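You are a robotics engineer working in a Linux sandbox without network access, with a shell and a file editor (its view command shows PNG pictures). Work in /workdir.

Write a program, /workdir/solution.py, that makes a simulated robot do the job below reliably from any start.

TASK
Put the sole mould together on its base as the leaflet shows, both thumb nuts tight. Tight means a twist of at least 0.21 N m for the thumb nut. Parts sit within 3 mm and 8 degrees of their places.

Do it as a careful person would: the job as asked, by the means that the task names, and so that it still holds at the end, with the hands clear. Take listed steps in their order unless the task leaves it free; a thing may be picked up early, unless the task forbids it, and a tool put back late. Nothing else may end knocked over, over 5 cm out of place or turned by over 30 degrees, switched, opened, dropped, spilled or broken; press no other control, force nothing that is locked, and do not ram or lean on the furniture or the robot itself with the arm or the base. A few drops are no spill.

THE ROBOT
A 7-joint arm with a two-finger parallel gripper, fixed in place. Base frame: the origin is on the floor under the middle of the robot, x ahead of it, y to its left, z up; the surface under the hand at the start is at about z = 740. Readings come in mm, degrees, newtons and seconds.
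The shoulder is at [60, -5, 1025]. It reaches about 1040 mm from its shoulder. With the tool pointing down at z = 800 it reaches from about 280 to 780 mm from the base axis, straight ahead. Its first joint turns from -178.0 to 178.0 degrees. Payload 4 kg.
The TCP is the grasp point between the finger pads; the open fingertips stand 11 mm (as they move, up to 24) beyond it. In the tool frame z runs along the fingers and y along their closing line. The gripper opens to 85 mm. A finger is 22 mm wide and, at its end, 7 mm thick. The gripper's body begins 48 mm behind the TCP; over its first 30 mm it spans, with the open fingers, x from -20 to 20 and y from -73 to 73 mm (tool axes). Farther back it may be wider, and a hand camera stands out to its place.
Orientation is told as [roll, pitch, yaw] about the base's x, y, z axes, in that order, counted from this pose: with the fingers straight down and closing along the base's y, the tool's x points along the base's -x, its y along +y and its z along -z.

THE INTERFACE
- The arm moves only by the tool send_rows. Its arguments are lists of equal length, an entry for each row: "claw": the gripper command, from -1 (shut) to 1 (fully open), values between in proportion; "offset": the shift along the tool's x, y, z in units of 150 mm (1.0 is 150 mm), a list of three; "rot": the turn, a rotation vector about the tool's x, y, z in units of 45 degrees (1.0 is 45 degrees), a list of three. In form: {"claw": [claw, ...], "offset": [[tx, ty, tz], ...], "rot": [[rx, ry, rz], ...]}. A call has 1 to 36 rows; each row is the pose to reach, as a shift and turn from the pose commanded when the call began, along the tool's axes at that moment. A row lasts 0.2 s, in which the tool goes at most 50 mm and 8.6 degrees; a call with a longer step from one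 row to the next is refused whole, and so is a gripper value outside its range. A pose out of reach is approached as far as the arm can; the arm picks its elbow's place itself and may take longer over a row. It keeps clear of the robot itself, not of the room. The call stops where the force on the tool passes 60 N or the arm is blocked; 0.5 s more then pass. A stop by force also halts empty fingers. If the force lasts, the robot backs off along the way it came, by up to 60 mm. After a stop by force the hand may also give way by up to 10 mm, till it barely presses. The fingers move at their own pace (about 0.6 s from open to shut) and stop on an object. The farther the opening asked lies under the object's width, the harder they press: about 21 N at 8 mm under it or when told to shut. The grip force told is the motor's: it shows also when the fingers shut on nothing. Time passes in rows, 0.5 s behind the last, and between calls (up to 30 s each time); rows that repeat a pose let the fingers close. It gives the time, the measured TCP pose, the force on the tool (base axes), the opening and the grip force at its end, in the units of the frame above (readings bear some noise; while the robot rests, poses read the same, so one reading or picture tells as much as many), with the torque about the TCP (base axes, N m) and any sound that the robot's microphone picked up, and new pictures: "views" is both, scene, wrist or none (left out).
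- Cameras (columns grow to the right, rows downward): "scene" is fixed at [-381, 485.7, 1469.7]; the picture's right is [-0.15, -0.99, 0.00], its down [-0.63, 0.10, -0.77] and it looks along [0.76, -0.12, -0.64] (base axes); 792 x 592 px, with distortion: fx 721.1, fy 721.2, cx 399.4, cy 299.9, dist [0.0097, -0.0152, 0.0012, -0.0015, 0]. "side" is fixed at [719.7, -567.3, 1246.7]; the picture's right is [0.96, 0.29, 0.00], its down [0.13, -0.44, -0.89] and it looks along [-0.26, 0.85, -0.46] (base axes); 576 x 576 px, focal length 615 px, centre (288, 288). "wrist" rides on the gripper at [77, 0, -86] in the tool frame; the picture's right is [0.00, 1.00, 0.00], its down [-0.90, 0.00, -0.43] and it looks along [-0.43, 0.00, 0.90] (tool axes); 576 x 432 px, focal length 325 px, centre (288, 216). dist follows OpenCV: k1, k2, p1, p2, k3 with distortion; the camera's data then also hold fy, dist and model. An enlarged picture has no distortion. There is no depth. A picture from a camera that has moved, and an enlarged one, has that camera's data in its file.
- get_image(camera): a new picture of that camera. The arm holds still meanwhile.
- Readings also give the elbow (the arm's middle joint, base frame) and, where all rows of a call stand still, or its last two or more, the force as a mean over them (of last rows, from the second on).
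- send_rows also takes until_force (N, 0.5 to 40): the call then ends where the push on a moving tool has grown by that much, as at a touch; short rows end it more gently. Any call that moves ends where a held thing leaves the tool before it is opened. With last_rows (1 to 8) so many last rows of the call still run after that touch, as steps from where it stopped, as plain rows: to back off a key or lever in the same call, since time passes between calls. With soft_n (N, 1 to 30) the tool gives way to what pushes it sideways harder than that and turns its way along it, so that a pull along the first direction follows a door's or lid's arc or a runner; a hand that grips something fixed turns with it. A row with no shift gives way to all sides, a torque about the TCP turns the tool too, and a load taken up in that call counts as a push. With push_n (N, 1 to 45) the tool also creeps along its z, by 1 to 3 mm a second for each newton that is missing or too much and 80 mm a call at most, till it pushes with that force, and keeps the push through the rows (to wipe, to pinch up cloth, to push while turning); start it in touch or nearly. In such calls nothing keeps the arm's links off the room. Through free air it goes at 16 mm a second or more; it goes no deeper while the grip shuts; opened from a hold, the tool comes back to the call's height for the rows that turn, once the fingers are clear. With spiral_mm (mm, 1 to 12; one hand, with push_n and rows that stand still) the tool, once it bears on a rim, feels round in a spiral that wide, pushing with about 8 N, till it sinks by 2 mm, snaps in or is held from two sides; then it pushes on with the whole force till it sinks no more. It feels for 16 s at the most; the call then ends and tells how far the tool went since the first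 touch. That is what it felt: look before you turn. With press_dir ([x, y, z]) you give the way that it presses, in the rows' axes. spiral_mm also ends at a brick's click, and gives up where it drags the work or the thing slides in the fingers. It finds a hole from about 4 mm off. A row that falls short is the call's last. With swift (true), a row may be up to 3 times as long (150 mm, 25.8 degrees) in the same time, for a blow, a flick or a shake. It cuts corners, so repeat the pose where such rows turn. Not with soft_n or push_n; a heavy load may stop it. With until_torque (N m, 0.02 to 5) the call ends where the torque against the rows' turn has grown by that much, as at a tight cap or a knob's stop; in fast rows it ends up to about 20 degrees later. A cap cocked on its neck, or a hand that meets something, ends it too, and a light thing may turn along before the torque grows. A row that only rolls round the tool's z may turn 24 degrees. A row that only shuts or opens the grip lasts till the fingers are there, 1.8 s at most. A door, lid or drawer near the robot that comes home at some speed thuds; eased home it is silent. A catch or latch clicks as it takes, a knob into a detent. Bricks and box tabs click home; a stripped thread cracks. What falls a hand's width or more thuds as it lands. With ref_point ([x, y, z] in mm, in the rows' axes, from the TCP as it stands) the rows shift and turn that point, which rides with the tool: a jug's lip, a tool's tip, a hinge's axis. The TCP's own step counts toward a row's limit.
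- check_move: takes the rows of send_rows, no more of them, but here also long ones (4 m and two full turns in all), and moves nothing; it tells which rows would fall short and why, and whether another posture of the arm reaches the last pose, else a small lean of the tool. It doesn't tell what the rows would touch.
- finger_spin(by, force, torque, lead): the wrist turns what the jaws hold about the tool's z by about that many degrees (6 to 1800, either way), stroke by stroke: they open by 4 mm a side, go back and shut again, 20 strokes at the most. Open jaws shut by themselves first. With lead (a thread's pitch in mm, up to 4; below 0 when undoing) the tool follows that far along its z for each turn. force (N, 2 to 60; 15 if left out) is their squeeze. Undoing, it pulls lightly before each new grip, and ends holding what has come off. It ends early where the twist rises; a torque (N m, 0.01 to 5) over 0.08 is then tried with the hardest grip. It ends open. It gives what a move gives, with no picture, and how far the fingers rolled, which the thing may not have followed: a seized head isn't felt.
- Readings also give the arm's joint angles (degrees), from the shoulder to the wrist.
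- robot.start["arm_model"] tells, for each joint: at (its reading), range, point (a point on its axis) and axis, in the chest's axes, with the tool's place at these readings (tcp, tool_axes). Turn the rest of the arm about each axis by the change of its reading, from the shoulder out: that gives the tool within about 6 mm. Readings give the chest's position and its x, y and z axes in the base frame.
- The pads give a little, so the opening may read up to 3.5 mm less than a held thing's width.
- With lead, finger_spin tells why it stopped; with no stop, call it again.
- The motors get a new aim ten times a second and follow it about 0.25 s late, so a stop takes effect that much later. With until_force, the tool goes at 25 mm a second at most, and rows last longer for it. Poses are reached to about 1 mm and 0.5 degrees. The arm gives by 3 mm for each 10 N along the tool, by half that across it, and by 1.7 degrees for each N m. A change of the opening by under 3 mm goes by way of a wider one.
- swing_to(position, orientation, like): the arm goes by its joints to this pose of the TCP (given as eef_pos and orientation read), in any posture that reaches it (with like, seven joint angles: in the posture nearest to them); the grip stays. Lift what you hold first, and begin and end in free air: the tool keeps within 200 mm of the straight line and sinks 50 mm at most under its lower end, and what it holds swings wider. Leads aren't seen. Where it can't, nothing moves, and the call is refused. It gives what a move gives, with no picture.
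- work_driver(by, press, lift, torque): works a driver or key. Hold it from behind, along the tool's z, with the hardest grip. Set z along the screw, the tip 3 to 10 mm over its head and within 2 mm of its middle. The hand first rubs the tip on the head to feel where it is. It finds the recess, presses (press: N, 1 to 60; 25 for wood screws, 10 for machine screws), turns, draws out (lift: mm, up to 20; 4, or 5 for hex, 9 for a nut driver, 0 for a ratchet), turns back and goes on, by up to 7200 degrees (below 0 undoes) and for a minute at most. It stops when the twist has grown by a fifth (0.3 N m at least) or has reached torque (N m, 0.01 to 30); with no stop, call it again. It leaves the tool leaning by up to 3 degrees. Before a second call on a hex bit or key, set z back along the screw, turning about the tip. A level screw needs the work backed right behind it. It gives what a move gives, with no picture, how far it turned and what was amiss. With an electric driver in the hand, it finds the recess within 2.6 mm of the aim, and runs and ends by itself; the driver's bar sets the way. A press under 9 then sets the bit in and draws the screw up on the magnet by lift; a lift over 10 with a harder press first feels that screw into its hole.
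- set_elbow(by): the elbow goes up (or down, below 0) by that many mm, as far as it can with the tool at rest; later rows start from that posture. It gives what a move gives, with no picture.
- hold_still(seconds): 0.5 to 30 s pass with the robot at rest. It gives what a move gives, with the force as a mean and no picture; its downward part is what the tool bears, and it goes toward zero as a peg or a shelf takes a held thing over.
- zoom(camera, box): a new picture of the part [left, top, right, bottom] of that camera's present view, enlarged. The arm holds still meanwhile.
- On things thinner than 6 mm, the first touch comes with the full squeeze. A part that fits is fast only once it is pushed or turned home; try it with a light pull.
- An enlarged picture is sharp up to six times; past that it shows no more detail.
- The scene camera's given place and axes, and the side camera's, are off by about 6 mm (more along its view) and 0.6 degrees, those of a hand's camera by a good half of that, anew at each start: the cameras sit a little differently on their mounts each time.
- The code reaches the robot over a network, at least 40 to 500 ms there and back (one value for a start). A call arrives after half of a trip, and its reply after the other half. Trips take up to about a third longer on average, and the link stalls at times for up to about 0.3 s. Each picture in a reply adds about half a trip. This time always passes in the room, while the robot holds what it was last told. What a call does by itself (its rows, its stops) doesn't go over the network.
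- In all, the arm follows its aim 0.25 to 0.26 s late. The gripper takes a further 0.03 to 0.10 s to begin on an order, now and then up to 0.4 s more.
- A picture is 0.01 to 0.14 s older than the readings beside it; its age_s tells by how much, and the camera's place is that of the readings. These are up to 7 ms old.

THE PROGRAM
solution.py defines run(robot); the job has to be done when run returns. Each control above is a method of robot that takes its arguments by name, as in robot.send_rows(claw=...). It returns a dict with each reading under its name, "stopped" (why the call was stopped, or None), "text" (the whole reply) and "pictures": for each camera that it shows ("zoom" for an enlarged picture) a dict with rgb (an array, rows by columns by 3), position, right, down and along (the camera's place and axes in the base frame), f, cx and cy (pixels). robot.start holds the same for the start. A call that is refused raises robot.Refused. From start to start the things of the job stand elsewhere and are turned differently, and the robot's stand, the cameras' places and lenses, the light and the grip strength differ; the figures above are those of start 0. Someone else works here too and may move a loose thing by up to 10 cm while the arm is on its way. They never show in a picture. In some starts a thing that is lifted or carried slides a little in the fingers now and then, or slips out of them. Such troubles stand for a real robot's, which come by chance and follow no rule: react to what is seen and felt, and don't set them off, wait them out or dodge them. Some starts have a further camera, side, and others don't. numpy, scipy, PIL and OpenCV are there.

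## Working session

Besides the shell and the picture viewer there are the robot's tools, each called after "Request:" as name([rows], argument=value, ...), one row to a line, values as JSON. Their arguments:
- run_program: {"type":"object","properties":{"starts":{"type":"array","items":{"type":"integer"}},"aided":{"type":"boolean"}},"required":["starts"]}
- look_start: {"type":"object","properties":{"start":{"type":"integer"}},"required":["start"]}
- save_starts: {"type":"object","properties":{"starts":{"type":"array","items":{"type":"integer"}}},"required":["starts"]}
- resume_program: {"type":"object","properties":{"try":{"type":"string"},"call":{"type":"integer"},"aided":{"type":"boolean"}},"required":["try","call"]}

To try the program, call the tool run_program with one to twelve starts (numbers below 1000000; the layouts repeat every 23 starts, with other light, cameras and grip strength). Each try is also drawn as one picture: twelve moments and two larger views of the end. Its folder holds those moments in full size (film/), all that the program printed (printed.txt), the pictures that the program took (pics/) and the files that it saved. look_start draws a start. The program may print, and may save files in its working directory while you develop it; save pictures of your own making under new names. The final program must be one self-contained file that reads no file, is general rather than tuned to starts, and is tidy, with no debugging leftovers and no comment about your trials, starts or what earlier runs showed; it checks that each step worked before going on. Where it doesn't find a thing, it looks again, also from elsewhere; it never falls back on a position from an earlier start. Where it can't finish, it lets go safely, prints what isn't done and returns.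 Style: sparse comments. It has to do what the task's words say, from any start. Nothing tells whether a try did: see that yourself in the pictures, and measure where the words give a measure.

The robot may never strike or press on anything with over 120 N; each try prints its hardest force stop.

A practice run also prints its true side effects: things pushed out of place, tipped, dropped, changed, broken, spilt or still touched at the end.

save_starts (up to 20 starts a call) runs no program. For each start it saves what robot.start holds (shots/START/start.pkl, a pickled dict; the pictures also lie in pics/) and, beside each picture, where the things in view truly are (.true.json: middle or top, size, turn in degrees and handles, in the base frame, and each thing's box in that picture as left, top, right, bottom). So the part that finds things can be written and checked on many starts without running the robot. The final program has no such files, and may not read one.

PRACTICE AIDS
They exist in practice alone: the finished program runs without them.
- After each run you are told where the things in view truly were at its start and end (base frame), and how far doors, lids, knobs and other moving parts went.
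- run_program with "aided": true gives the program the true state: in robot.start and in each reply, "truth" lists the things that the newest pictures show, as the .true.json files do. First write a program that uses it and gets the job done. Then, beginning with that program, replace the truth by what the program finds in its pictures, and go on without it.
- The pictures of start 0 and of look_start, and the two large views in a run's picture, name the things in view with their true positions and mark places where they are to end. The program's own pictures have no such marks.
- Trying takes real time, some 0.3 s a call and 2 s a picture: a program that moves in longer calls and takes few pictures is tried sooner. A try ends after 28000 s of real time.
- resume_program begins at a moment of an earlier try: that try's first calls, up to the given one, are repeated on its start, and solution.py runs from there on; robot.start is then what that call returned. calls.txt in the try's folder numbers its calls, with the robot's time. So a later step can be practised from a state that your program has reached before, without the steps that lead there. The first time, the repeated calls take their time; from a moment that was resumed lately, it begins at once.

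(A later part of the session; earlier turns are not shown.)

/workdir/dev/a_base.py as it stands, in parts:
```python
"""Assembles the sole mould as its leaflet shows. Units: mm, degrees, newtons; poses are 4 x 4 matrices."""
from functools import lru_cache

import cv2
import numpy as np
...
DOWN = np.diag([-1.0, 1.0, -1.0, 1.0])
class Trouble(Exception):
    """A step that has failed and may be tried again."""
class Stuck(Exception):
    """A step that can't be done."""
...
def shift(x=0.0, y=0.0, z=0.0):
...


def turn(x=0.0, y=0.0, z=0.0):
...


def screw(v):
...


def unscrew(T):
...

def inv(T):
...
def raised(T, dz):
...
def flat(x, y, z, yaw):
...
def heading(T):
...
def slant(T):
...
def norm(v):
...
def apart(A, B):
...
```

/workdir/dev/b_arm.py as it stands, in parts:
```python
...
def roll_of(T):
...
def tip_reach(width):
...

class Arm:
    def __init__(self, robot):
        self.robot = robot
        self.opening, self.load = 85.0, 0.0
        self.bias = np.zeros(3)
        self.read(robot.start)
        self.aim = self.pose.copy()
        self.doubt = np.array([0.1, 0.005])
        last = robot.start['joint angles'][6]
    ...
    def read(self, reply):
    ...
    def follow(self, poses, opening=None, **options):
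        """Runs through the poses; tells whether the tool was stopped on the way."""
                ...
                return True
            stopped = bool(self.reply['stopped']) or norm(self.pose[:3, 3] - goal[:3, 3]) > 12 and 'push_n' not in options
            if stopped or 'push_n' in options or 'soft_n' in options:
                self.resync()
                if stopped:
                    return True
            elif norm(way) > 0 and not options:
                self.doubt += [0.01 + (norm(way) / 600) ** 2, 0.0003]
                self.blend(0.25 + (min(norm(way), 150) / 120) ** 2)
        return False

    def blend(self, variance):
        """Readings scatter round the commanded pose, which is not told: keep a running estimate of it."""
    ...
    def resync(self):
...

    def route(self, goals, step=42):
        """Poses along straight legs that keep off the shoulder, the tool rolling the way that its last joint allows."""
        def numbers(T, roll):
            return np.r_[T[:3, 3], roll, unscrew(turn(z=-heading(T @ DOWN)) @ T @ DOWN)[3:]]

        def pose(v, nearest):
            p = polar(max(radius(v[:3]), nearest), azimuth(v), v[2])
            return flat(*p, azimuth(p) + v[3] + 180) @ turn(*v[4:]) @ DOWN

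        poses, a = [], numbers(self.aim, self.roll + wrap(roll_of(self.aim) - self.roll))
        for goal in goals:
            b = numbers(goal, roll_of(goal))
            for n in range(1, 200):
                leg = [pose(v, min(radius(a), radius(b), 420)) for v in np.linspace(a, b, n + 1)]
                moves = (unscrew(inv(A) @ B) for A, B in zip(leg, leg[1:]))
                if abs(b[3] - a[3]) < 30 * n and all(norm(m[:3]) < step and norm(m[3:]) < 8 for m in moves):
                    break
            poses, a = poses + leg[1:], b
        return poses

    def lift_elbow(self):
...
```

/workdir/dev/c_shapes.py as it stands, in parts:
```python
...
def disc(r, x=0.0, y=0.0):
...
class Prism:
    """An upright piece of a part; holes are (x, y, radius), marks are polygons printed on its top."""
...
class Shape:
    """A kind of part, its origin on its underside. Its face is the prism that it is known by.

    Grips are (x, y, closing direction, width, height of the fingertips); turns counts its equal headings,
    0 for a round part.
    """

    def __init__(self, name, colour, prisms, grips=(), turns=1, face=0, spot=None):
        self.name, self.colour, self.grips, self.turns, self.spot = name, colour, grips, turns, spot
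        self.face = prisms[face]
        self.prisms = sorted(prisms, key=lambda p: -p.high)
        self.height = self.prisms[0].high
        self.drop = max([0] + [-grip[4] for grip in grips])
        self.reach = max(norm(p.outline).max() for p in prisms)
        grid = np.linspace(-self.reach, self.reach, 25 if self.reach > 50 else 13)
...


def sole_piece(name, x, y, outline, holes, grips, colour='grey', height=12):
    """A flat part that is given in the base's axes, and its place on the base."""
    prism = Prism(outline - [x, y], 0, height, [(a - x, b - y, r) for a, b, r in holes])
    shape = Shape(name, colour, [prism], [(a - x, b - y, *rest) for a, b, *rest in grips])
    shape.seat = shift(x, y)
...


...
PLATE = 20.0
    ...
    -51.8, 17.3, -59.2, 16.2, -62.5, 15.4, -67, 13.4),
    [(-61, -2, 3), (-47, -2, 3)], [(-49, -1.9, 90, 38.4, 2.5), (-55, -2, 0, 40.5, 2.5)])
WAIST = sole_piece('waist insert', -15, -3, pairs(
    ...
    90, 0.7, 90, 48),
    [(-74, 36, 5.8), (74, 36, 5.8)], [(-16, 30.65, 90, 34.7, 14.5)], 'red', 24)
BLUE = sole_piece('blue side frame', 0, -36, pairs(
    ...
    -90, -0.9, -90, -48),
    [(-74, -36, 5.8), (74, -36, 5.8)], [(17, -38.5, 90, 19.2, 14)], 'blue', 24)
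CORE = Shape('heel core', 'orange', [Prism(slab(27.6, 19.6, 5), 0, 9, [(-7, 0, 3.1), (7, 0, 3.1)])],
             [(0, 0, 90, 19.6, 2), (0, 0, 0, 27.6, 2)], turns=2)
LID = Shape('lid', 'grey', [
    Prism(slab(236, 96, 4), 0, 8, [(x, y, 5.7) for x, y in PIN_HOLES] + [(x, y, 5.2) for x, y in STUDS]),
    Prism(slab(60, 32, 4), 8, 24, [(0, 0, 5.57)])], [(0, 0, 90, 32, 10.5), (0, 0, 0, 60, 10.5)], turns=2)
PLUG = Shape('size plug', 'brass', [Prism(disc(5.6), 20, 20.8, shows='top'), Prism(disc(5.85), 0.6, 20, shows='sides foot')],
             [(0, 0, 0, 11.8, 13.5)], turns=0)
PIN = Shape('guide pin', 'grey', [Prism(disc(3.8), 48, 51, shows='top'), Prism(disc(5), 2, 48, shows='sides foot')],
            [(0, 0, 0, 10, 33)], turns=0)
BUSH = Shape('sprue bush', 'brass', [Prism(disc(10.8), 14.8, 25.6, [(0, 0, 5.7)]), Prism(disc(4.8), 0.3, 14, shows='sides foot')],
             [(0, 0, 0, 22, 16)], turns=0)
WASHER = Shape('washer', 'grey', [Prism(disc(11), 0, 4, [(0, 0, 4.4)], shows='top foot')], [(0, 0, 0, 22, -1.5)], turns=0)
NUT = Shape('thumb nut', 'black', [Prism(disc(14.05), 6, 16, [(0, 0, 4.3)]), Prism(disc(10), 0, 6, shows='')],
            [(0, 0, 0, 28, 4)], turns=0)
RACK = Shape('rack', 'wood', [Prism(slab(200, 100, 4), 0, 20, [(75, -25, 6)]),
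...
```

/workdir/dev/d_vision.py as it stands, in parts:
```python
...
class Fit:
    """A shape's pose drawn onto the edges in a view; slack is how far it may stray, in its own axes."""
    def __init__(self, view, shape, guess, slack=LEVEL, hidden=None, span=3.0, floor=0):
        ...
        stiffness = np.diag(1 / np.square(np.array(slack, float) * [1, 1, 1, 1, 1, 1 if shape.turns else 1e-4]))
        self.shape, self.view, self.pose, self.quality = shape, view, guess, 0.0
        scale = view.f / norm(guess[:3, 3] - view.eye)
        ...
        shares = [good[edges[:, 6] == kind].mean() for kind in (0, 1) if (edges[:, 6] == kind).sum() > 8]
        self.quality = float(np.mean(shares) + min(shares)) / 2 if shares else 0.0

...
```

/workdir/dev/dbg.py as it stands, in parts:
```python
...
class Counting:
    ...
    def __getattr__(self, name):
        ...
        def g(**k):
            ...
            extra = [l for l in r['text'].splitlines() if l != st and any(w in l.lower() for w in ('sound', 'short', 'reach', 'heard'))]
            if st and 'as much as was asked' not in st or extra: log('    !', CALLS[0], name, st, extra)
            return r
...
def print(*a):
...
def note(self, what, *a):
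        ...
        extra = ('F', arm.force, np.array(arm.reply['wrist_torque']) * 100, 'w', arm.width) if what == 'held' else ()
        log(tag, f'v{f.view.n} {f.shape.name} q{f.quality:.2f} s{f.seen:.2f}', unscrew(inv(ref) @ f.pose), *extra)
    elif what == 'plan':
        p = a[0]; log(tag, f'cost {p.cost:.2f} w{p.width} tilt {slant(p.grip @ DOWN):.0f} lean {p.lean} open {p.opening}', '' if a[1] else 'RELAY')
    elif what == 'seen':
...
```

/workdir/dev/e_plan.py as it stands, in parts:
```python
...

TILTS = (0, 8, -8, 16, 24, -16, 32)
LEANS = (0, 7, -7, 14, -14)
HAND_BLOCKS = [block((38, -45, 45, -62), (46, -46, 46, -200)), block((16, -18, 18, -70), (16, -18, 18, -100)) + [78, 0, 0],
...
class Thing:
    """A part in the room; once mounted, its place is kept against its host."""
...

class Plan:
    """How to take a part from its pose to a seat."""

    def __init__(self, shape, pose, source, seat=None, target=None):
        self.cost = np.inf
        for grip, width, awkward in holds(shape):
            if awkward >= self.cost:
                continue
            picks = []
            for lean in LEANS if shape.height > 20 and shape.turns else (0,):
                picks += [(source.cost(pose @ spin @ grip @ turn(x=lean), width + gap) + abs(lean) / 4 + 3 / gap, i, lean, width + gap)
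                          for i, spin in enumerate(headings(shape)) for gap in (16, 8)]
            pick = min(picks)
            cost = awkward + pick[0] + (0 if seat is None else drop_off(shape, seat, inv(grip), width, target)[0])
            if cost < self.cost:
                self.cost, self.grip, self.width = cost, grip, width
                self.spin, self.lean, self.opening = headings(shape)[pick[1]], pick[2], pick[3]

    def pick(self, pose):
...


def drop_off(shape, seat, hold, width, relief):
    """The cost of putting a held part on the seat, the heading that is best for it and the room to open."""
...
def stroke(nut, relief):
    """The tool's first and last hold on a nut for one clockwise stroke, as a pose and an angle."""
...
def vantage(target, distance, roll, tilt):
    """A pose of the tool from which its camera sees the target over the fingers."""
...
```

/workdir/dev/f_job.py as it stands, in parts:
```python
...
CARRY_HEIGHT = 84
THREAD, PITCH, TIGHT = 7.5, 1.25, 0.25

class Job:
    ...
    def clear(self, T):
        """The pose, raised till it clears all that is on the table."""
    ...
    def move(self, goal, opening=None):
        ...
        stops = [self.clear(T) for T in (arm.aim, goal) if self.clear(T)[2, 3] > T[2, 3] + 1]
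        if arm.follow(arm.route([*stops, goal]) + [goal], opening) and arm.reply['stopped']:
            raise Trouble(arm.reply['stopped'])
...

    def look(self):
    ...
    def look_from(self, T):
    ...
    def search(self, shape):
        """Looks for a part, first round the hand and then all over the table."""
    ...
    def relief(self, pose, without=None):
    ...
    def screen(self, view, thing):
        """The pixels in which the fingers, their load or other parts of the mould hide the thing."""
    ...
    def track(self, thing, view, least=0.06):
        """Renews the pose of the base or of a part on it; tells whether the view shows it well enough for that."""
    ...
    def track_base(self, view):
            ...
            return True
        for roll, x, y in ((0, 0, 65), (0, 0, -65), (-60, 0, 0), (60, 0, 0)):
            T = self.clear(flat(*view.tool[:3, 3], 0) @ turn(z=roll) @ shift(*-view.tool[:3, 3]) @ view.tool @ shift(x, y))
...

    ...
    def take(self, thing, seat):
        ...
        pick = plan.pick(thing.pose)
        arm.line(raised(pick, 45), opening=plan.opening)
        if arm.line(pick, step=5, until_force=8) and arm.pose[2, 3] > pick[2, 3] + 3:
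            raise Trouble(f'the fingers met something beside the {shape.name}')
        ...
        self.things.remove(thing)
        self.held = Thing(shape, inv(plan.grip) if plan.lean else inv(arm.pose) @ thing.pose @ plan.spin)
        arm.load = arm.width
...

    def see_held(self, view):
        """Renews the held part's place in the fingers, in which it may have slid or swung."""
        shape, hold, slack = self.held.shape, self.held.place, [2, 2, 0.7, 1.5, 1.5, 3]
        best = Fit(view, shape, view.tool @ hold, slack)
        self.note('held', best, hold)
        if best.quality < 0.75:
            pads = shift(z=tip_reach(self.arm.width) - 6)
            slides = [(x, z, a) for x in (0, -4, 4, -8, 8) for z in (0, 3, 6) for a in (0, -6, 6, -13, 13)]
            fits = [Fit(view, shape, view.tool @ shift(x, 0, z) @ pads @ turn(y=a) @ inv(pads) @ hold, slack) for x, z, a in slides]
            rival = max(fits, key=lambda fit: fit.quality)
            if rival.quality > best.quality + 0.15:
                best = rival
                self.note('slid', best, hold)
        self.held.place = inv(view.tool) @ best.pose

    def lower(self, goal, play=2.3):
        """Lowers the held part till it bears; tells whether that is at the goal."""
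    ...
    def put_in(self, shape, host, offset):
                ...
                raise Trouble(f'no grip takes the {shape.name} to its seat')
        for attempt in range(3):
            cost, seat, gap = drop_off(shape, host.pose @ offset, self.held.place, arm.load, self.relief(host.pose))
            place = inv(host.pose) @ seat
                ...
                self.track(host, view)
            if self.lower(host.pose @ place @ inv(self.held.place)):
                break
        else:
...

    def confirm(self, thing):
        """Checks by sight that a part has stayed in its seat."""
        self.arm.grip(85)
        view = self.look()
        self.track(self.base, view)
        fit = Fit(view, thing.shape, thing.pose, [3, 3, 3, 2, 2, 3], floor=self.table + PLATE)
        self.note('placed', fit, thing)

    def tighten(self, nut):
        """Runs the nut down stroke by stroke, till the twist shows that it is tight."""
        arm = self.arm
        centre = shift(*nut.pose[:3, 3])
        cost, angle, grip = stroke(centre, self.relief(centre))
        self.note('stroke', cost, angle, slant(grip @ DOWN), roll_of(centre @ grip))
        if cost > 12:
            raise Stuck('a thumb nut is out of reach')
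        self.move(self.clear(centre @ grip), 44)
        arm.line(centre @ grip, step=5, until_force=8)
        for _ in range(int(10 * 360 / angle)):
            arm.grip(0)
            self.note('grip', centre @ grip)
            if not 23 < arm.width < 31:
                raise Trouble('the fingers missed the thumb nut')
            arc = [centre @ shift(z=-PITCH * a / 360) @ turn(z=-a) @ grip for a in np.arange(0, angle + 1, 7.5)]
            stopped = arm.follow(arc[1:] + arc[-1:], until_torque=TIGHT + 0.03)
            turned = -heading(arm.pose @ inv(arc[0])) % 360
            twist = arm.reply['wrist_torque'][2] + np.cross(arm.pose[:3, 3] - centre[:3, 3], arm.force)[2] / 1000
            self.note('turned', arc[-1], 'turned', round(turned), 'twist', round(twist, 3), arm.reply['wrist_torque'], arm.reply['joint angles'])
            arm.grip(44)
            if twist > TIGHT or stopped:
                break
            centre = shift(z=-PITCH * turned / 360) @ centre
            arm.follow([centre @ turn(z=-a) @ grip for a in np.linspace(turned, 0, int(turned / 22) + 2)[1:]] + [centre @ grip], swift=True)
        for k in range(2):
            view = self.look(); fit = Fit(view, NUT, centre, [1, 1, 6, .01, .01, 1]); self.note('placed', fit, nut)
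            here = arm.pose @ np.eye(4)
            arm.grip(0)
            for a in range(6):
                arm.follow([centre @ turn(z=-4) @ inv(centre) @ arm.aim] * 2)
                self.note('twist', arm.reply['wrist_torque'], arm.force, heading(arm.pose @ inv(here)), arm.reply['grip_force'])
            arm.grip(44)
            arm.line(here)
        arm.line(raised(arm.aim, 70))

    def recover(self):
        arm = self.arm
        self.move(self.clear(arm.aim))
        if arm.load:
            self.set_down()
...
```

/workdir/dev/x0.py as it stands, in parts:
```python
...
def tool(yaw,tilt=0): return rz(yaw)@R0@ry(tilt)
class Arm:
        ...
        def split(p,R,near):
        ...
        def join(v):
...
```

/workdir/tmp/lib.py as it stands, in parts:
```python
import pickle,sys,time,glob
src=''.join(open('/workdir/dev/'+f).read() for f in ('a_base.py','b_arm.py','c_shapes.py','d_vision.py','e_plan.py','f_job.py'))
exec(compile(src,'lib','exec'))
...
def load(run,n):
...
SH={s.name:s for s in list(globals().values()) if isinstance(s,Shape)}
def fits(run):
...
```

View /workdir/tmp/m.png

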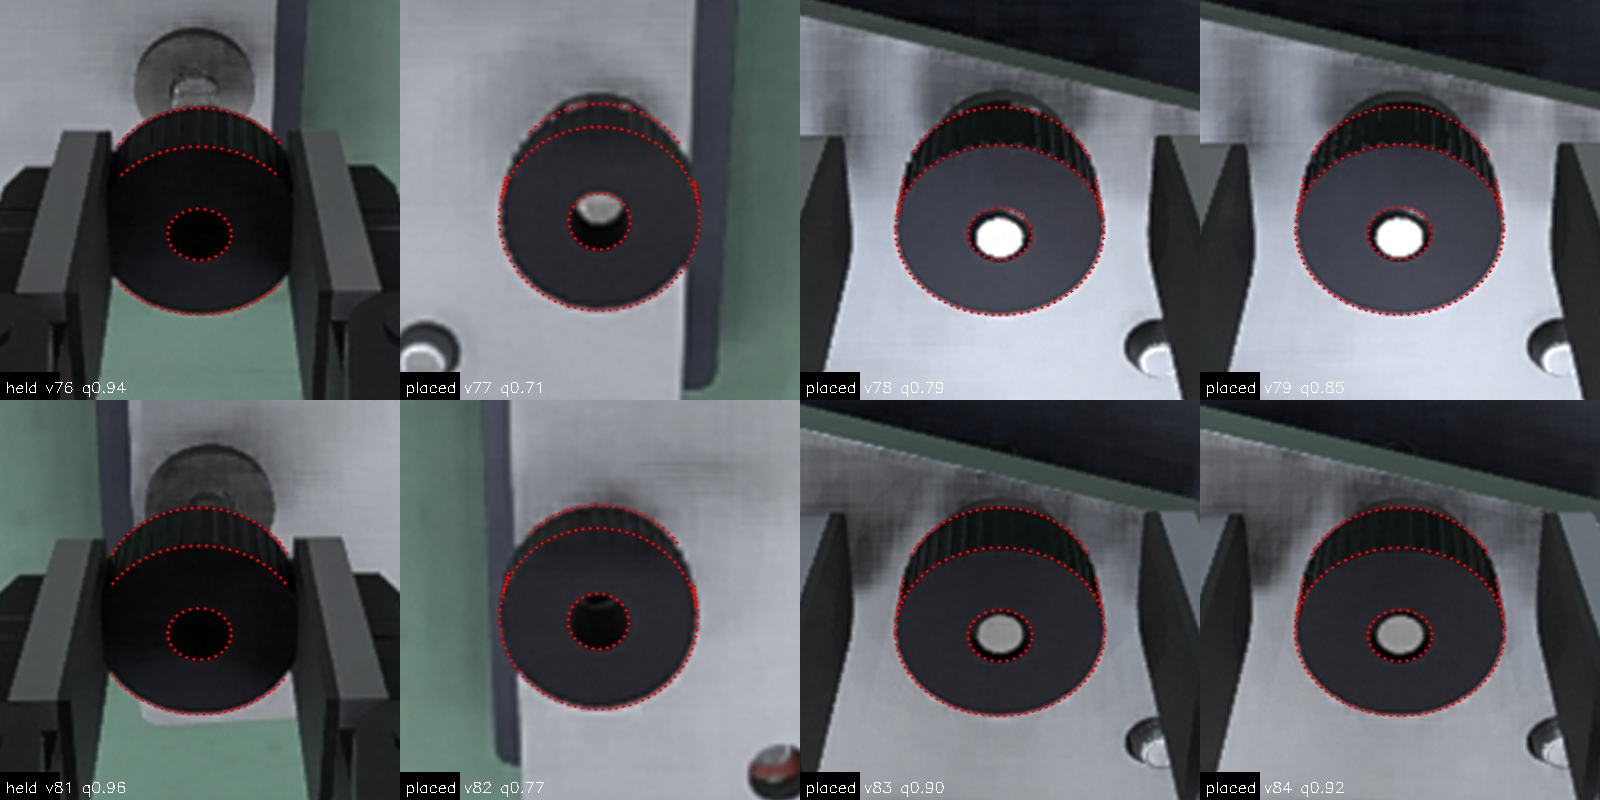

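```bash
cd /workdir/dev; python3 -c "
import pickle; d=pickle.load(open('/workdir/shots/2/start.pkl','rb')); print(d.keys()); print(d['text'][:300])"
cat > ed.py <<'E'
import re
def sub(f,a,b,n=1):
    s=open('/workdir/dev/'+f).read(); assert a in s,(f,a); open('/workdir/dev/'+f,'w').write(s.replace(a,b,n))
def swap(f,name,new):
    """replace a def/class (by name) with new text"""
    s=open('/workdir/dev/'+f).read()
    m=re.search(r'^( *)(def|class) '+name+r'\b.*?(?=^\1\S|^ {0,3}\S|\Z)' if False else r'^( *)(def|class) '+name+r'\b',s,re.M); assert m,name
    ind=len(m.group(1)); lines=s[m.start():].split('\n'); k=1
    while k<len(lines) and (not lines[k].strip() or len(lines[k])-len(lines[k].lstrip())>ind): k+=1
    while not lines[k-1].strip(): k-=1
    open('/workdir/dev/'+f,'w').write(s[:m.start()]+new.strip('\n')+'\n'+'\n'.join(lines[k:]))
E
python3 - <<'E'
from ed import *
swap('b_arm.py','line','''
    def line(self, goal, step=30.0, opening=None, **options):
        v = unscrew(inv(self.aim) @ goal)
        n = int(max(norm(v[:3]) / step, norm(v[3:]) / 7.5)) + 1
        return self.follow(ease([self.aim] + [self.aim @ screw(v * k / n) for k in range(1, n + 1)]), opening, **options)
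''')
sub('b_arm.py','class Arm:','''def ease(poses):
    """The poses after the first, with a short last step, which ends more precisely."""
    back = unscrew(inv(poses[-1]) @ poses[-2])
    return [*poses[1:-1], poses[-1] @ screw(back * 0.5 / max(norm(back[:3]), 2)), poses[-1]]


class Arm:''')
sub('b_arm.py','self.blend(0.25 + (min(norm(way), 150) / 120) ** 2)','self.blend(0.25 + (min(norm(way), 100) / 150) ** 2)')
sub('b_arm.py','def route(self, goals, step=42):','def route(self, goals, step):')
sub('b_arm.py','        return poses\n','        return ease([self.aim] + poses)\n')
# shapes
sub('c_shapes.py','''    0 for a round part.
    """

    def __init__(self, name, colour, prisms, grips=(), turns=1, face=0, spot=None):
        self.name, self.colour, self.grips, self.turns, self.spot = name, colour, grips, turns, spot
''','''    0 for a round part; entry is how high over its seat it meets its guides.
    """

    def __init__(self, name, colour, prisms, grips=(), entry=0, turns=1, face=0, spot=None):
        self.name, self.colour, self.grips, self.entry, self.turns, self.spot = name, colour, grips, entry, turns, spot
''')
sub('c_shapes.py',"grips, colour='grey', height=12):","grips, entry=12, colour='grey', height=12):")
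sub('c_shapes.py',"for a, b, *rest in grips])","for a, b, *rest in grips], entry)")
sub('c_shapes.py',"(-55, -2, 0, 40.5, 2.5)])","(-55, -2, 0, 40.5, 2.5)], 19)")
sub('c_shapes.py',"], 'red', 24)","], 36, 'red', 24)")
sub('c_shapes.py',"], 'blue', 24)","], 36, 'blue', 24)")
sub('c_shapes.py',"(0, 0, 0, 27.6, 2)], turns=2)","(0, 0, 0, 27.6, 2)], 7, turns=2)")
sub('c_shapes.py',"(0, 0, 0, 60, 10.5)], turns=2)","(0, 0, 0, 60, 10.5)], 28, turns=2)")
sub('c_shapes.py',"[(0, 0, 0, 11.8, 13.5)], turns=0)","[(0, 0, 0, 11.8, 13.5)], 12, turns=0)")
sub('c_shapes.py',"[(0, 0, 0, 10, 33)], turns=0)","[(0, 0, 0, 10, 33)], 15, turns=0)")
sub('c_shapes.py',"Prism(disc(3.8), 48, 51, shows='top')","Prism(disc(3.6), 48, 51, shows='top')")
sub('c_shapes.py',"[(0, 0, 0, 22, 16)], turns=0)","[(0, 0, 0, 22, 16)], 14, turns=0)")
sub('c_shapes.py',"[(0, 0, 0, 22, -1.5)], turns=0)","[(0, 0, 0, 22, -1.5)], 20, turns=0)")
sub('c_shapes.py',"[(0, 0, 0, 28, 4)], turns=0)","[(0, 0, 0, 28, 4)], 10, turns=0)")
# vision
sub('d_vision.py',"self.shape, self.view, self.pose, self.quality = shape, view, guess, 0.0","self.shape, self.view, self.pose, self.quality, self.support = shape, view, guess, 0.0, 0.0")
sub('d_vision.py',"        self.quality = float(np.mean(shares)","        self.support = good.mean()\n        self.quality = float(np.mean(shares)")
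# plan
sub('e_plan.py',"TILTS = (0, 8, -8, 16, 24, -16, 32)\nLEANS = (0, 7, -7, 14, -14)","TILTS = (0, 8, -8, 16, 24, -16, 32, 40, 48, 56)\nLEANS = (0, 7, -7, 14, -14, 21, -21, 28, -28)")
swap('e_plan.py','holds','''
def holds(shape, leans=(0,)):
    """The tool's poses on a part, with the width that it grips and how awkward each one is."""
    for tilt, lean, (rank, (x, y, direction, width, tip)) in product(TILTS, leans, enumerate(shape.grips)):
        slope = abs(np.sin(np.radians(lean)))
        height = max(tip - slope * width / 2, min(tip, 2) + slope * (width / 2 + 11)) + 11 * abs(np.sin(np.radians(tilt)))
        for flip in (90, -90) if shape.turns == 1 else (90,):
            fingers = flat(x, y, height, direction + flip) @ DOWN @ shift(0.18 * tilt) @ turn(x=lean) @ turn(y=tilt)
            yield fingers @ shift(z=-tip_reach(width)), width, 0.5 * rank + max(tilt / 16, -tilt / 7) + abs(lean) / 5
''')
swap('e_plan.py','Plan','''
class Plan:
    """How to take a part from its pose to a seat or, with none given, just to lift it."""

    def __init__(self, shape, pose, source, seat=None, target=None):
        self.cost = np.inf
        for grip, width, awkward in holds(shape, LEANS if seat is None and shape.reach > 50 else (0,)):
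            if awkward >= self.cost:
                continue
            cost, i, gap = min((source.cost(pose @ spin @ grip, width + gap) + 3 / gap, i, gap)
                               for i, spin in enumerate(headings(shape)) for gap in (16, 8))
            cost += awkward + (0 if seat is None else drop_off(shape, seat, inv(grip), width, target)[0])
            if cost < self.cost:
                self.cost, self.spin, self.grip, self.width, self.opening = cost, headings(shape)[i], grip, width, width + gap

    def pick(self, pose):
        return pose @ self.spin @ self.grip
''')
sub('a_base.py','from functools import lru_cache\n','from functools import lru_cache\nfrom itertools import product\n')
# job
sub('f_job.py',"THREAD, PITCH, TIGHT = 7.5, 1.25, 0.25","THREAD, PITCH, TIGHT = 6.0, 1.25, 0.25\nASIDE = [np.zeros(2)] * 2 + [*disc(0.8)[::8], *disc(1.6)[3::6], *disc(2.5)[::4]]")
sub('f_job.py',"arm.follow(arm.route([*stops, goal]) + [goal], opening)","arm.follow(arm.route([*stops, goal], 24 if arm.load else 42), opening)")
sub('f_job.py',"inv(plan.grip) if plan.lean else inv(arm.pose) @ thing.pose @ plan.spin","inv(arm.pose) @ thing.pose @ plan.spin")
sub('f_job.py',"""        arm.line(raised(pick, 45), opening=plan.opening)
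        if arm.line(pick, step=5, until_force=8) and""","""        arm.line(raised(pick, 40), opening=plan.opening)
        if arm.line(pick, step=3, until_force=5) and""")
swap('f_job.py','see_held','''
    def see_held(self, view):
        """Renews the held part's place in the fingers, in which it may have slid or swung."""
        shape, hold, slack = self.held.shape, self.held.place, [2, 2, 0.7, 1.5, 1.5, 3]
        best = Fit(view, shape, view.tool @ hold, slack)
        self.note('held', best, hold)
        pads, merit = shift(z=tip_reach(self.arm.width) - 6), best.support + 0.1
        for x, z, angle in product((0, -4, 4), (0, 2.5, 5, 8), (0, -6, 6, -13, 13)):
            doubt = 0.01 * (abs(x) + z) + 0.005 * abs(angle)
            if merit < 1 - doubt:
                fit = Fit(view, shape, view.tool @ shift(x, 0, z) @ pads @ turn(y=angle) @ inv(pads) @ hold, slack)
                if fit.support - doubt > merit:
                    best, merit = fit, fit.support - doubt
                    self.note('slid', best, hold)
        self.held.place = inv(view.tool) @ best.pose
''')
swap('f_job.py','lower','''
    def lower(self, goal, touches):
        """Lowers the held part by light touches, each a little aside of the last; gives how far it stays over the goal."""
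        arm, entry = self.arm, self.held.shape.entry
        self.move(raised(goal, max(self.clear(goal)[2, 3], arm.aim[2, 3]) - goal[2, 3]))
        for height in (entry + 10, entry + 5):
            arm.line(raised(goal, height), step=10)
        centre, lowest, misses = np.zeros(2), entry, 0
        while misses < touches:
            aside = centre + ASIDE[misses]
            arm.line(shift(*aside, -3) @ goal, step=1.1, until_force=3.5)
            height = arm.pose[2, 3] - goal[2, 3]
            self.note('down', goal, aside)
            if height < 2:
                break
            centre, lowest, misses = (aside, height, 1) if height < lowest - 2.5 else (centre, lowest, misses + 1)
            if misses < touches:
                arm.follow([raised(arm.aim, 2.5), shift(*centre + ASIDE[misses], height + 2.5) @ goal], until_force=20)
        return height
''')
sub('f_job.py',"        for attempt in range(3):\n            cost, seat, gap","        for touches in (8, 16, 28):\n            cost, seat, gap")
sub('f_job.py',"""            if self.lower(host.pose @ place @ inv(self.held.place)):
                break""","""            if self.lower(host.pose @ place @ inv(self.held.place), touches) < min(2 + touches / 8, shape.entry - 3):
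                break""")
sub('f_job.py',"""        for roll, x, y in ((0, 0, 65), (0, 0, -65), (-60, 0, 0), (60, 0, 0)):""","""        for roll, x, y in ((0, 0, 80), (0, 0, -80), (-60, 0, 0), (60, 0, 0)):""")
swap('f_job.py','confirm','''
    def confirm(self, thing):
        """Checks by sight that a part has stayed in its seat."""
        place = thing.pose[:3, 3]
        for T in (self.arm.aim, vantage(place, 190, -60, 8), vantage(place, 190, 60, 8)):
            view = self.look_from(T)
            self.track(self.base, view)
            height = 4 if thing.shape is NUT else 0.7
            fit = Fit(view, thing.shape, thing.pose, [1, 1, height, 1, 1, 1], self.screen(view, thing), floor=self.table + PLATE)
            self.note('placed', fit, thing)
            if fit.quality > 0.5 and apart(fit.pose, thing.pose) < 2.5:
                return
        raise Stuck(f'the {thing.shape.name} is not in its seat')
''')
swap('f_job.py','tighten','''
    def tighten(self, nut):
        """Runs the nut down stroke by stroke, till the twist shows that it is tight."""
        arm = self.arm
        centre = shift(*nut.pose[:3, 3])
        cost, angle, grip = stroke(centre, self.relief(centre))
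        self.note('stroke', cost, angle, slant(grip @ DOWN), roll_of(centre @ grip))
        if cost > 12:
            raise Stuck('a thumb nut is out of reach')
        self.move(self.clear(centre @ grip), 46)
        arm.line(raised(centre @ grip, 3), step=5, until_force=8)
        bearing, tries = False, 0
        for _ in range(int(12 * 360 / angle)):
            fit = Fit(self.look(), NUT, centre, [0.3, 0.3, 3, 0.01, 0.01, 1])
            self.note('nut', fit, nut)
            if fit.quality > 0.5:
                centre = raised(centre, fit.pose[2, 3] - centre[2, 3])
            arm.line(centre @ grip)
            arm.grip(0)
            if not 23 < arm.width < 31:
                raise Trouble('the fingers missed the thumb nut')
            if bearing:
                twists = []
                for turned in range(3, 31, 3):
                    arm.follow([centre @ turn(z=-turned) @ grip], until_force=40)
                    twists.append(arm.reply['wrist_torque'][2])
                    if twists[-1] > 0.5:
                        break
                self.note('twists', twists, arm.width, arm.reply['grip_force'], arm.force)
                bearing = max(twists) > 0.13
                tries += bearing
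                if tries == 2 and slant(grip @ DOWN) < 1:
                    arm.read(self.robot.finger_spin(by=60, force=30, torque=0.4, lead=1.25)); arm.resync()
                    self.note('spin', arm.reply['text'].splitlines()[-4:], arm.reply['stopped'], arm.reply['wrist_torque'])
                    arm.opening = 46
                    turned = -heading(arm.pose @ inv(centre @ grip))
            else:
                arc = [centre @ shift(z=-PITCH * a / 360) @ turn(z=-a) @ grip for a in np.arange(0, angle + 1, 7.5)]
                bearing = arm.follow(arc[1:], until_torque=0.14)
                turned = -heading(arm.pose @ inv(arc[0])) % 360
                self.note('turned', arc[-1], round(turned), arm.reply['wrist_torque'], arm.reply['joint angles'][2::4])
            arm.grip(46)
            if tries == 3:
                break
            arm.follow([centre @ turn(z=-a) @ grip for a in np.linspace(turned, 0, int(abs(turned) / 22) + 2)[1:]] + [centre @ grip], swift=True)
            arm.lift_elbow()
        arm.line(raised(arm.aim, 70))
        self.look()
''')
sub('dbg.py',"f'cost {p.cost:.2f} w{p.width} tilt {slant(p.grip @ DOWN):.0f} lean {p.lean} open {p.opening}'","f'cost {p.cost:.2f} w{p.width} tilt {slant(p.grip @ DOWN):.0f} lean {np.degrees(np.arcsin(p.grip[2, 1])):.0f} open {p.opening}'")
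sub('dbg.py',"q{f.quality:.2f} s{f.seen:.2f}'","q{f.quality:.2f} u{f.support:.2f} s{f.seen:.2f}'")
sub('dbg.py',"name, st, extra)","name, st, extra, r.get('eef_pos'))")
E
./mk.sh dbg.py m1.py; cd ../tmp; cat > p3.py <<'E'
from lib import *
class J(Job):
    def __init__(s): s.arm=type('A',(),{})(); s.out=[]
    def note(s,w,f,h): s.out.append((w,round(f.support,2),unscrew(inv(f.view.tool@h)@f.pose).round(1)))
for run in ('015_start1','015_start19','015_start4','015_start2'):
    sup=[]
    for f in fits(run):
        if f['what']=='held':
            v=load(run,f['n']); j=J(); j.arm.width=v.width; j.held=Thing(SH[f['shape']],inv(v.tool)@f['guess']); t=time.time(); j.see_held(v)
            sup.append(f"{f['shape'][:4]}{j.out[0][1]}")
            if len(j.out)>1: print(run,f['n'],f['shape'],j.out[0][1:],j.out[-1][1:],round(time.time()-t,1))
    print(*sup)
E
python3 p3.py
```

```text
dict_keys(['stopped', 'text', 't', 'eef_pos', 'orientation', 'contact_force', 'wrist_torque', 'gripper_width', 'grip_force', 'joint angles', 'elbow', 'chest position', 'chest axes', 'pictures', 'arm_model'])
t: 0.0
eef_pos: [325.0, 394.7, 1001.7]
orientation: [0.0, 0.0, 0.0]
contact_force: [0.8, -0.1, -0.4]
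wrist_torque: [0.0, -0.01, -0.02]
gripper_width: 85.1
grip_force: 0.0
joint angles: [54.5, 24.8, -2.3, 83.0, 1.0, 72.2, 123.1]
elbow: [167.8, 139.1, 1405.7]
chest position: [-0.2, -0.1, 1024.9]
chest
015_start1 26 ball insert (np.float64(0.55), array([-0.4,  0.1,  0.7, -0.4, -2.2,  2.1])) (np.float64(1.0), array([  2. ,   0.2,   2.9,   1.3, -19.4,   0.7])) 0.2
015_start1 52 guide pin (np.float64(0.17), array([ 1.3,  0.9,  0. , -0.4, -0.3,  0. ])) (np.float64(0.7), array([ 1.2,  3.6, -7.6,  6.3, -0.9, -0.1])) 1.2
wais1.0 heel0.98 toe 0.95 ball0.99 ball0.55 ball0.96 ball0.99 ball0.94 heel0.98 size0.97 guid0.95 guid0.76 guid0.97 guid0.86 guid0.17 blue0.92
015_start19 47 guide pin (np.float64(0.61), array([ 0.2,  0.4,  0. ,  1.9, -0.4,  0. ])) (np.float64(0.94), array([ 0. ,  1.7,  2.7,  5.6,  0. , -0. ])) 1.1
wais0.94 heel0.96 toe 0.87 ball0.99 ball0.92 heel0.89 size0.86 guid0.78 guid0.84 guid0.79 guid0.86 guid0.67 guid0.61 blue0.96 blue0.79 red 0.97 lid0.97 spru0.82 wash0.92
015_start4 47 blue side frame (np.float64(0.57), array([ 1.4,  0.1, -0.2,  0.9, -0.9, -0.1])) (np.float64(0.83), array([-0.3,  0.4,  1. ,  1.2, -3.5,  0.2])) 1.5
015_start4 49 blue side frame (np.float64(0.44), array([-0.2,  0. ,  0. , -0.3, -1.1, -0.5])) (np.float64(0.98), array([ 1. , -0.2, -0.1, -0.9, -4.2, -0. ])) 0.8
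015_start4 56 blue side frame (np.float64(0.65), array([-0.4,  0.8,  1.2,  1.7, -1.6,  0.2])) (np.float64(0.9), array([ 0.7,  0.1, -0.8,  0.4, -3.6,  0.4])) 1.4
015_start4 57 blue side frame (np.float64(0.63), array([ 0.3,  0.9,  2.3,  1.4, -1.4, -0.5])) (np.float64(0.94), array([ 1.1,  0.1,  0.5,  0. , -3. , -0.3])) 0.5
wais0.98 heel0.97 toe 0.95 ball0.95 heel0.97 size0.77 guid0.91 guid0.93 guid0.88 guid0.97 blue0.92 blue0.57 blue0.96 blue0.44 blue0.9 blue0.92 blue0.65 blue0.63 blue0.93 red 0.96
wais0.99 heel0.9 toe 0.93 ball0.9 heel0.98 size0.86 guid0.69 guid0.93 guid0.77 guid0.88 blue0.94 red 0.91 lid0.91 lid0.93 spru0.82 wash0.85 wash0.85 thum0.95 thum0.96
```

```bash
cd /workdir/dev; wc -l *.py; cat mk.sh; cat a_base.py b_arm.py
```

```text
   79 a_base.py
  165 b_arm.py
  158 c_shapes.py
  256 d_vision.py
   62 dbg.py
   24 e1.py
   34 e2.py
   31 e3.py
   28 e4.py
   17 e5.py
   17 e6.py
  127 e_plan.py
   11 ed.py
  416 f_job.py
   13 m1.py
   12 m2.py
   30 m3.py
    3 st.py
    1 state.py
   66 x0.py
 1550 total
#!/bin/bash
cd /workdir/dev; cat a_base.py b_arm.py c_shapes.py d_vision.py e_plan.py f_job.py "$@" > ../solution.py; python3 -c "exec(open('/workdir/solution.py').read())"
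"""Assembles the sole mould as its leaflet shows. Units: mm, degrees, newtons; poses are 4 x 4 matrices."""
from functools import lru_cache
from itertools import product

import cv2
import numpy as np
from scipy.optimize import least_squares
from scipy.spatial.transform import Rotation

UP = np.array([0.0, 0.0, 1.0])
DOWN = np.diag([-1.0, 1.0, -1.0, 1.0])


class Trouble(Exception):
    """A step that has failed and may be tried again."""


class Stuck(Exception):
    """A step that can't be done."""


# ---------------------------------------------------------------- geometry

def shift(x=0.0, y=0.0, z=0.0):
    T = np.eye(4)
    T[:3, 3] = x, y, z
    return T


def turn(x=0.0, y=0.0, z=0.0):
    T = np.eye(4)
    T[:3, :3] = cv2.Rodrigues(np.radians([x, y, z]).astype(float))[0]
    return T


def screw(v):
    return shift(*v[:3]) @ turn(*v[3:6])


def unscrew(T):
    return np.r_[T[:3, 3], Rotation.from_matrix(T[:3, :3]).as_rotvec(degrees=True)]


def inv(T):
    return np.linalg.inv(T)


def apply(T, points):
    return np.asarray(points, float) @ T[:3, :3].T + T[:3, 3]


def raised(T, dz):
    return shift(z=dz) @ T


def flat(x, y, z, yaw):
    return shift(x, y, z) @ turn(z=yaw)


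def heading(T):
    return np.degrees(np.arctan2(T[1, 0] - T[0, 1], T[0, 0] + T[1, 1]))


def slant(T):
    return np.degrees(np.arccos(np.clip(T[2, 2], -1, 1)))


def wrap(angle):
    return (angle + 180) % 360 - 180


def norm(v):
    return np.linalg.norm(v, axis=-1)


def apart(A, B):
    return norm(A[:2, 3] - B[:2, 3])


# ---------------------------------------------------------------- arm

SHOULDER = np.array([60.0, 0.0, 1025.0])
UPPER_ARM, FOREARM, HAND = 420.8, 314.4, 309.5


def azimuth(p):
    return np.degrees(np.arctan2(p[1] - SHOULDER[1], p[0] - SHOULDER[0]))


def radius(p):
    return norm(np.asarray(p)[..., :2] - SHOULDER[:2])


def polar(r, angle, z):
    return np.array([SHOULDER[0] + r * np.cos(np.radians(angle)), SHOULDER[1] + r * np.sin(np.radians(angle)), z])


def tool_pose(p, roll, tilt=0.0):
    """Roll 0 has the camera on the far side; a positive tilt swings the fingers toward the camera's side."""
    return flat(*p, azimuth(p) + 180 + roll) @ DOWN @ turn(y=tilt)


def roll_of(T):
    return wrap(heading(T @ DOWN) - azimuth(T[:3, 3]) - 180)


def tip_reach(width):
    return np.sqrt(57.0 ** 2 - (width / 2 - 5.7) ** 2) - 32.7


def posture(T):
    """The wrist's distance from the shoulder and the joint angles with the elbow on top."""
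    w = T[:3, 3] - HAND * T[:3, 2] - SHOULDER
    span = norm(w)
    elbow = np.arccos(np.clip((span ** 2 - UPPER_ARM ** 2 - FOREARM ** 2) / (2 * UPPER_ARM * FOREARM), -1, 1))
    base = np.arctan2(w[1], w[0])
    lift = np.arctan2(np.hypot(w[0], w[1]), w[2]) - np.arctan2(FOREARM * np.sin(elbow), UPPER_ARM + FOREARM * np.cos(elbow))
    M = (turn(z=np.degrees(base)) @ turn(y=np.degrees(lift + elbow)))[:3, :3].T @ T[:3, :3] * [-1, -1, 1]
    wrist = -np.arctan2(M[1, 2], M[0, 2]), np.arccos(np.clip(M[2, 2], -1, 1)), -np.arctan2(M[2, 1], -M[2, 0])
    return span, np.degrees([base, lift, 0, elbow, *wrist])


def strain(T):
    """0 for an easy pose, 1 at the edge of the arm's range, more beyond it."""
    span, joints = posture(T)
    wrist = T[:3, 3] - HAND * T[:3, 2]
    body = min((40 - wrist[0]) / 40, (345 - abs(wrist[1])) / 40)
    return max(0, body, (span - 690) / 34, (300 - span) / 35, (joints[5] - 100) / 13, (abs(joints[6]) - 110) / 50,
               (abs(roll_of(T)) - 110) / 50, (abs(joints[4]) - 45) / 40, (18 - joints[5]) / 14)


def ease(poses):
    """The poses after the first, with a short last step, which ends more precisely."""
    back = unscrew(inv(poses[-1]) @ poses[-2])
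    return [*poses[1:-1], poses[-1] @ screw(back * 0.5 / max(norm(back[:3]), 2)), poses[-1]]


class Arm:
    def __init__(self, robot):
        self.robot = robot
        self.opening, self.load = 85.0, 0.0
        self.bias = np.zeros(3)
        self.read(robot.start)
        self.aim = self.pose.copy()
        self.doubt = np.array([0.1, 0.005])
        last = robot.start['joint angles'][6]
        self.roll = last + wrap(roll_of(self.pose) - last)

    def read(self, reply):
        self.reply = reply
        self.pose = np.eye(4)
        self.pose[:3, :3] = Rotation.from_euler('xyz', reply['orientation'], degrees=True).as_matrix()
        self.pose = shift(*reply['eef_pos'] + self.bias) @ self.pose @ DOWN
        self.width = reply['gripper_width']
        self.force = np.array(reply['contact_force'])
        return reply

    def follow(self, poses, opening=None, **options):
        """Runs through the poses; tells whether the tool was stopped on the way."""
        if opening is not None:
            self.opening = float(np.clip(opening, 0, 85))
        while poses:
            steps = [unscrew(inv(self.aim) @ T) for T in poses[:36]]
            count = next((i for i, s in enumerate(steps) if i and norm(s[3:]) > 165), len(steps))
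            steps = np.array(steps[:count])
            self.read(self.robot.send_rows(claw=[self.opening / 42.5 - 1] * count, offset=(steps[:, :3] / 150).tolist(),
                                           rot=(steps[:, 3:] / 45).tolist(), views='none', **options))
            for T in poses[:count]:
                self.roll += wrap(roll_of(T) - self.roll)
            goal, poses = poses[count - 1], poses[count:]
            way = goal[:3, 3] - self.aim[:3, 3]
            self.aim = goal
            if self.width < self.load - 5:
                self.load = 0.0
                self.resync()
                raise Trouble('the part slipped out of the fingers')
            if 'as far along as the tool got' in (self.reply['stopped'] or '') and norm(way) > 0:
                self.aim = shift(*way * (way @ (self.pose[:3, 3] - goal[:3, 3])) / (way @ way)) @ goal
                self.doubt[0] += 0.1
                return True
            stopped = bool(self.reply['stopped']) or norm(self.pose[:3, 3] - goal[:3, 3]) > 12 and 'push_n' not in options
            if stopped or 'push_n' in options or 'soft_n' in options:
                self.resync()
                if stopped:
                    return True
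            elif norm(way) > 0 and not options:
                self.doubt += [0.01 + (norm(way) / 600) ** 2, 0.0003]
                self.blend(0.25 + (min(norm(way), 100) / 150) ** 2)
        return False

    def blend(self, variance):
        """Readings scatter round the commanded pose, which is not told: keep a running estimate of it."""
        error, scatter = unscrew(inv(self.aim) @ self.pose), np.array([variance, 0.05])
        self.doubt = np.maximum(self.doubt, norm(error.reshape(2, 3)) ** 2 / 3 - 2.5 * scatter)
        gain = self.doubt / (self.doubt + scatter)
        self.aim = self.aim @ screw(np.repeat(gain, 3) * error)
        self.doubt *= 1 - gain

    def agree_with(self, tool):
        """Takes over the tool's place as the hand's camera tells it."""
        change = tool[:3, 3] - self.pose[:3, 3]
        self.bias += change
        self.pose, self.aim = shift(*change) @ self.pose, shift(*change) @ self.aim

    def resync(self):
        self.aim, self.doubt = self.pose.copy(), np.array([1.0, 0.1])
        self.roll += wrap(roll_of(self.pose) - self.roll)

    def line(self, goal, step=30.0, opening=None, **options):
        v = unscrew(inv(self.aim) @ goal)
        n = int(max(norm(v[:3]) / step, norm(v[3:]) / 7.5)) + 1
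        return self.follow(ease([self.aim] + [self.aim @ screw(v * k / n) for k in range(1, n + 1)]), opening, **options)

    def grip(self, opening):
        self.load = 0.0
        self.follow([self.aim] * 2, opening)

    def route(self, goals, step):
        """Poses along straight legs that keep off the shoulder, the tool rolling the way that its last joint allows."""
        def numbers(T, roll):
            return np.r_[T[:3, 3], roll, unscrew(turn(z=-heading(T @ DOWN)) @ T @ DOWN)[3:]]

        def pose(v, nearest):
            p = polar(max(radius(v[:3]), nearest), azimuth(v), v[2])
            return flat(*p, azimuth(p) + v[3] + 180) @ turn(*v[4:]) @ DOWN

        poses, a = [], numbers(self.aim, self.roll + wrap(roll_of(self.aim) - self.roll))
        for goal in goals:
            b = numbers(goal, roll_of(goal))
            for n in range(1, 200):
                leg = [pose(v, min(radius(a), radius(b), 420)) for v in np.linspace(a, b, n + 1)]
                moves = (unscrew(inv(A) @ B) for A, B in zip(leg, leg[1:]))
                if abs(b[3] - a[3]) < 30 * n and all(norm(m[:3]) < step and norm(m[3:]) < 8 for m in moves):
                    break
            poses, a = poses + leg[1:], b
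        return ease([self.aim] + poses)

    def lift_elbow(self):
        joints = posture(self.pose)[1]
        sag = SHOULDER[2] + UPPER_ARM * np.cos(np.radians(joints[1])) - self.reply['elbow'][2]
        if sag > 25:
            self.read(self.robot.set_elbow(by=float(min(sag, 200))))
```

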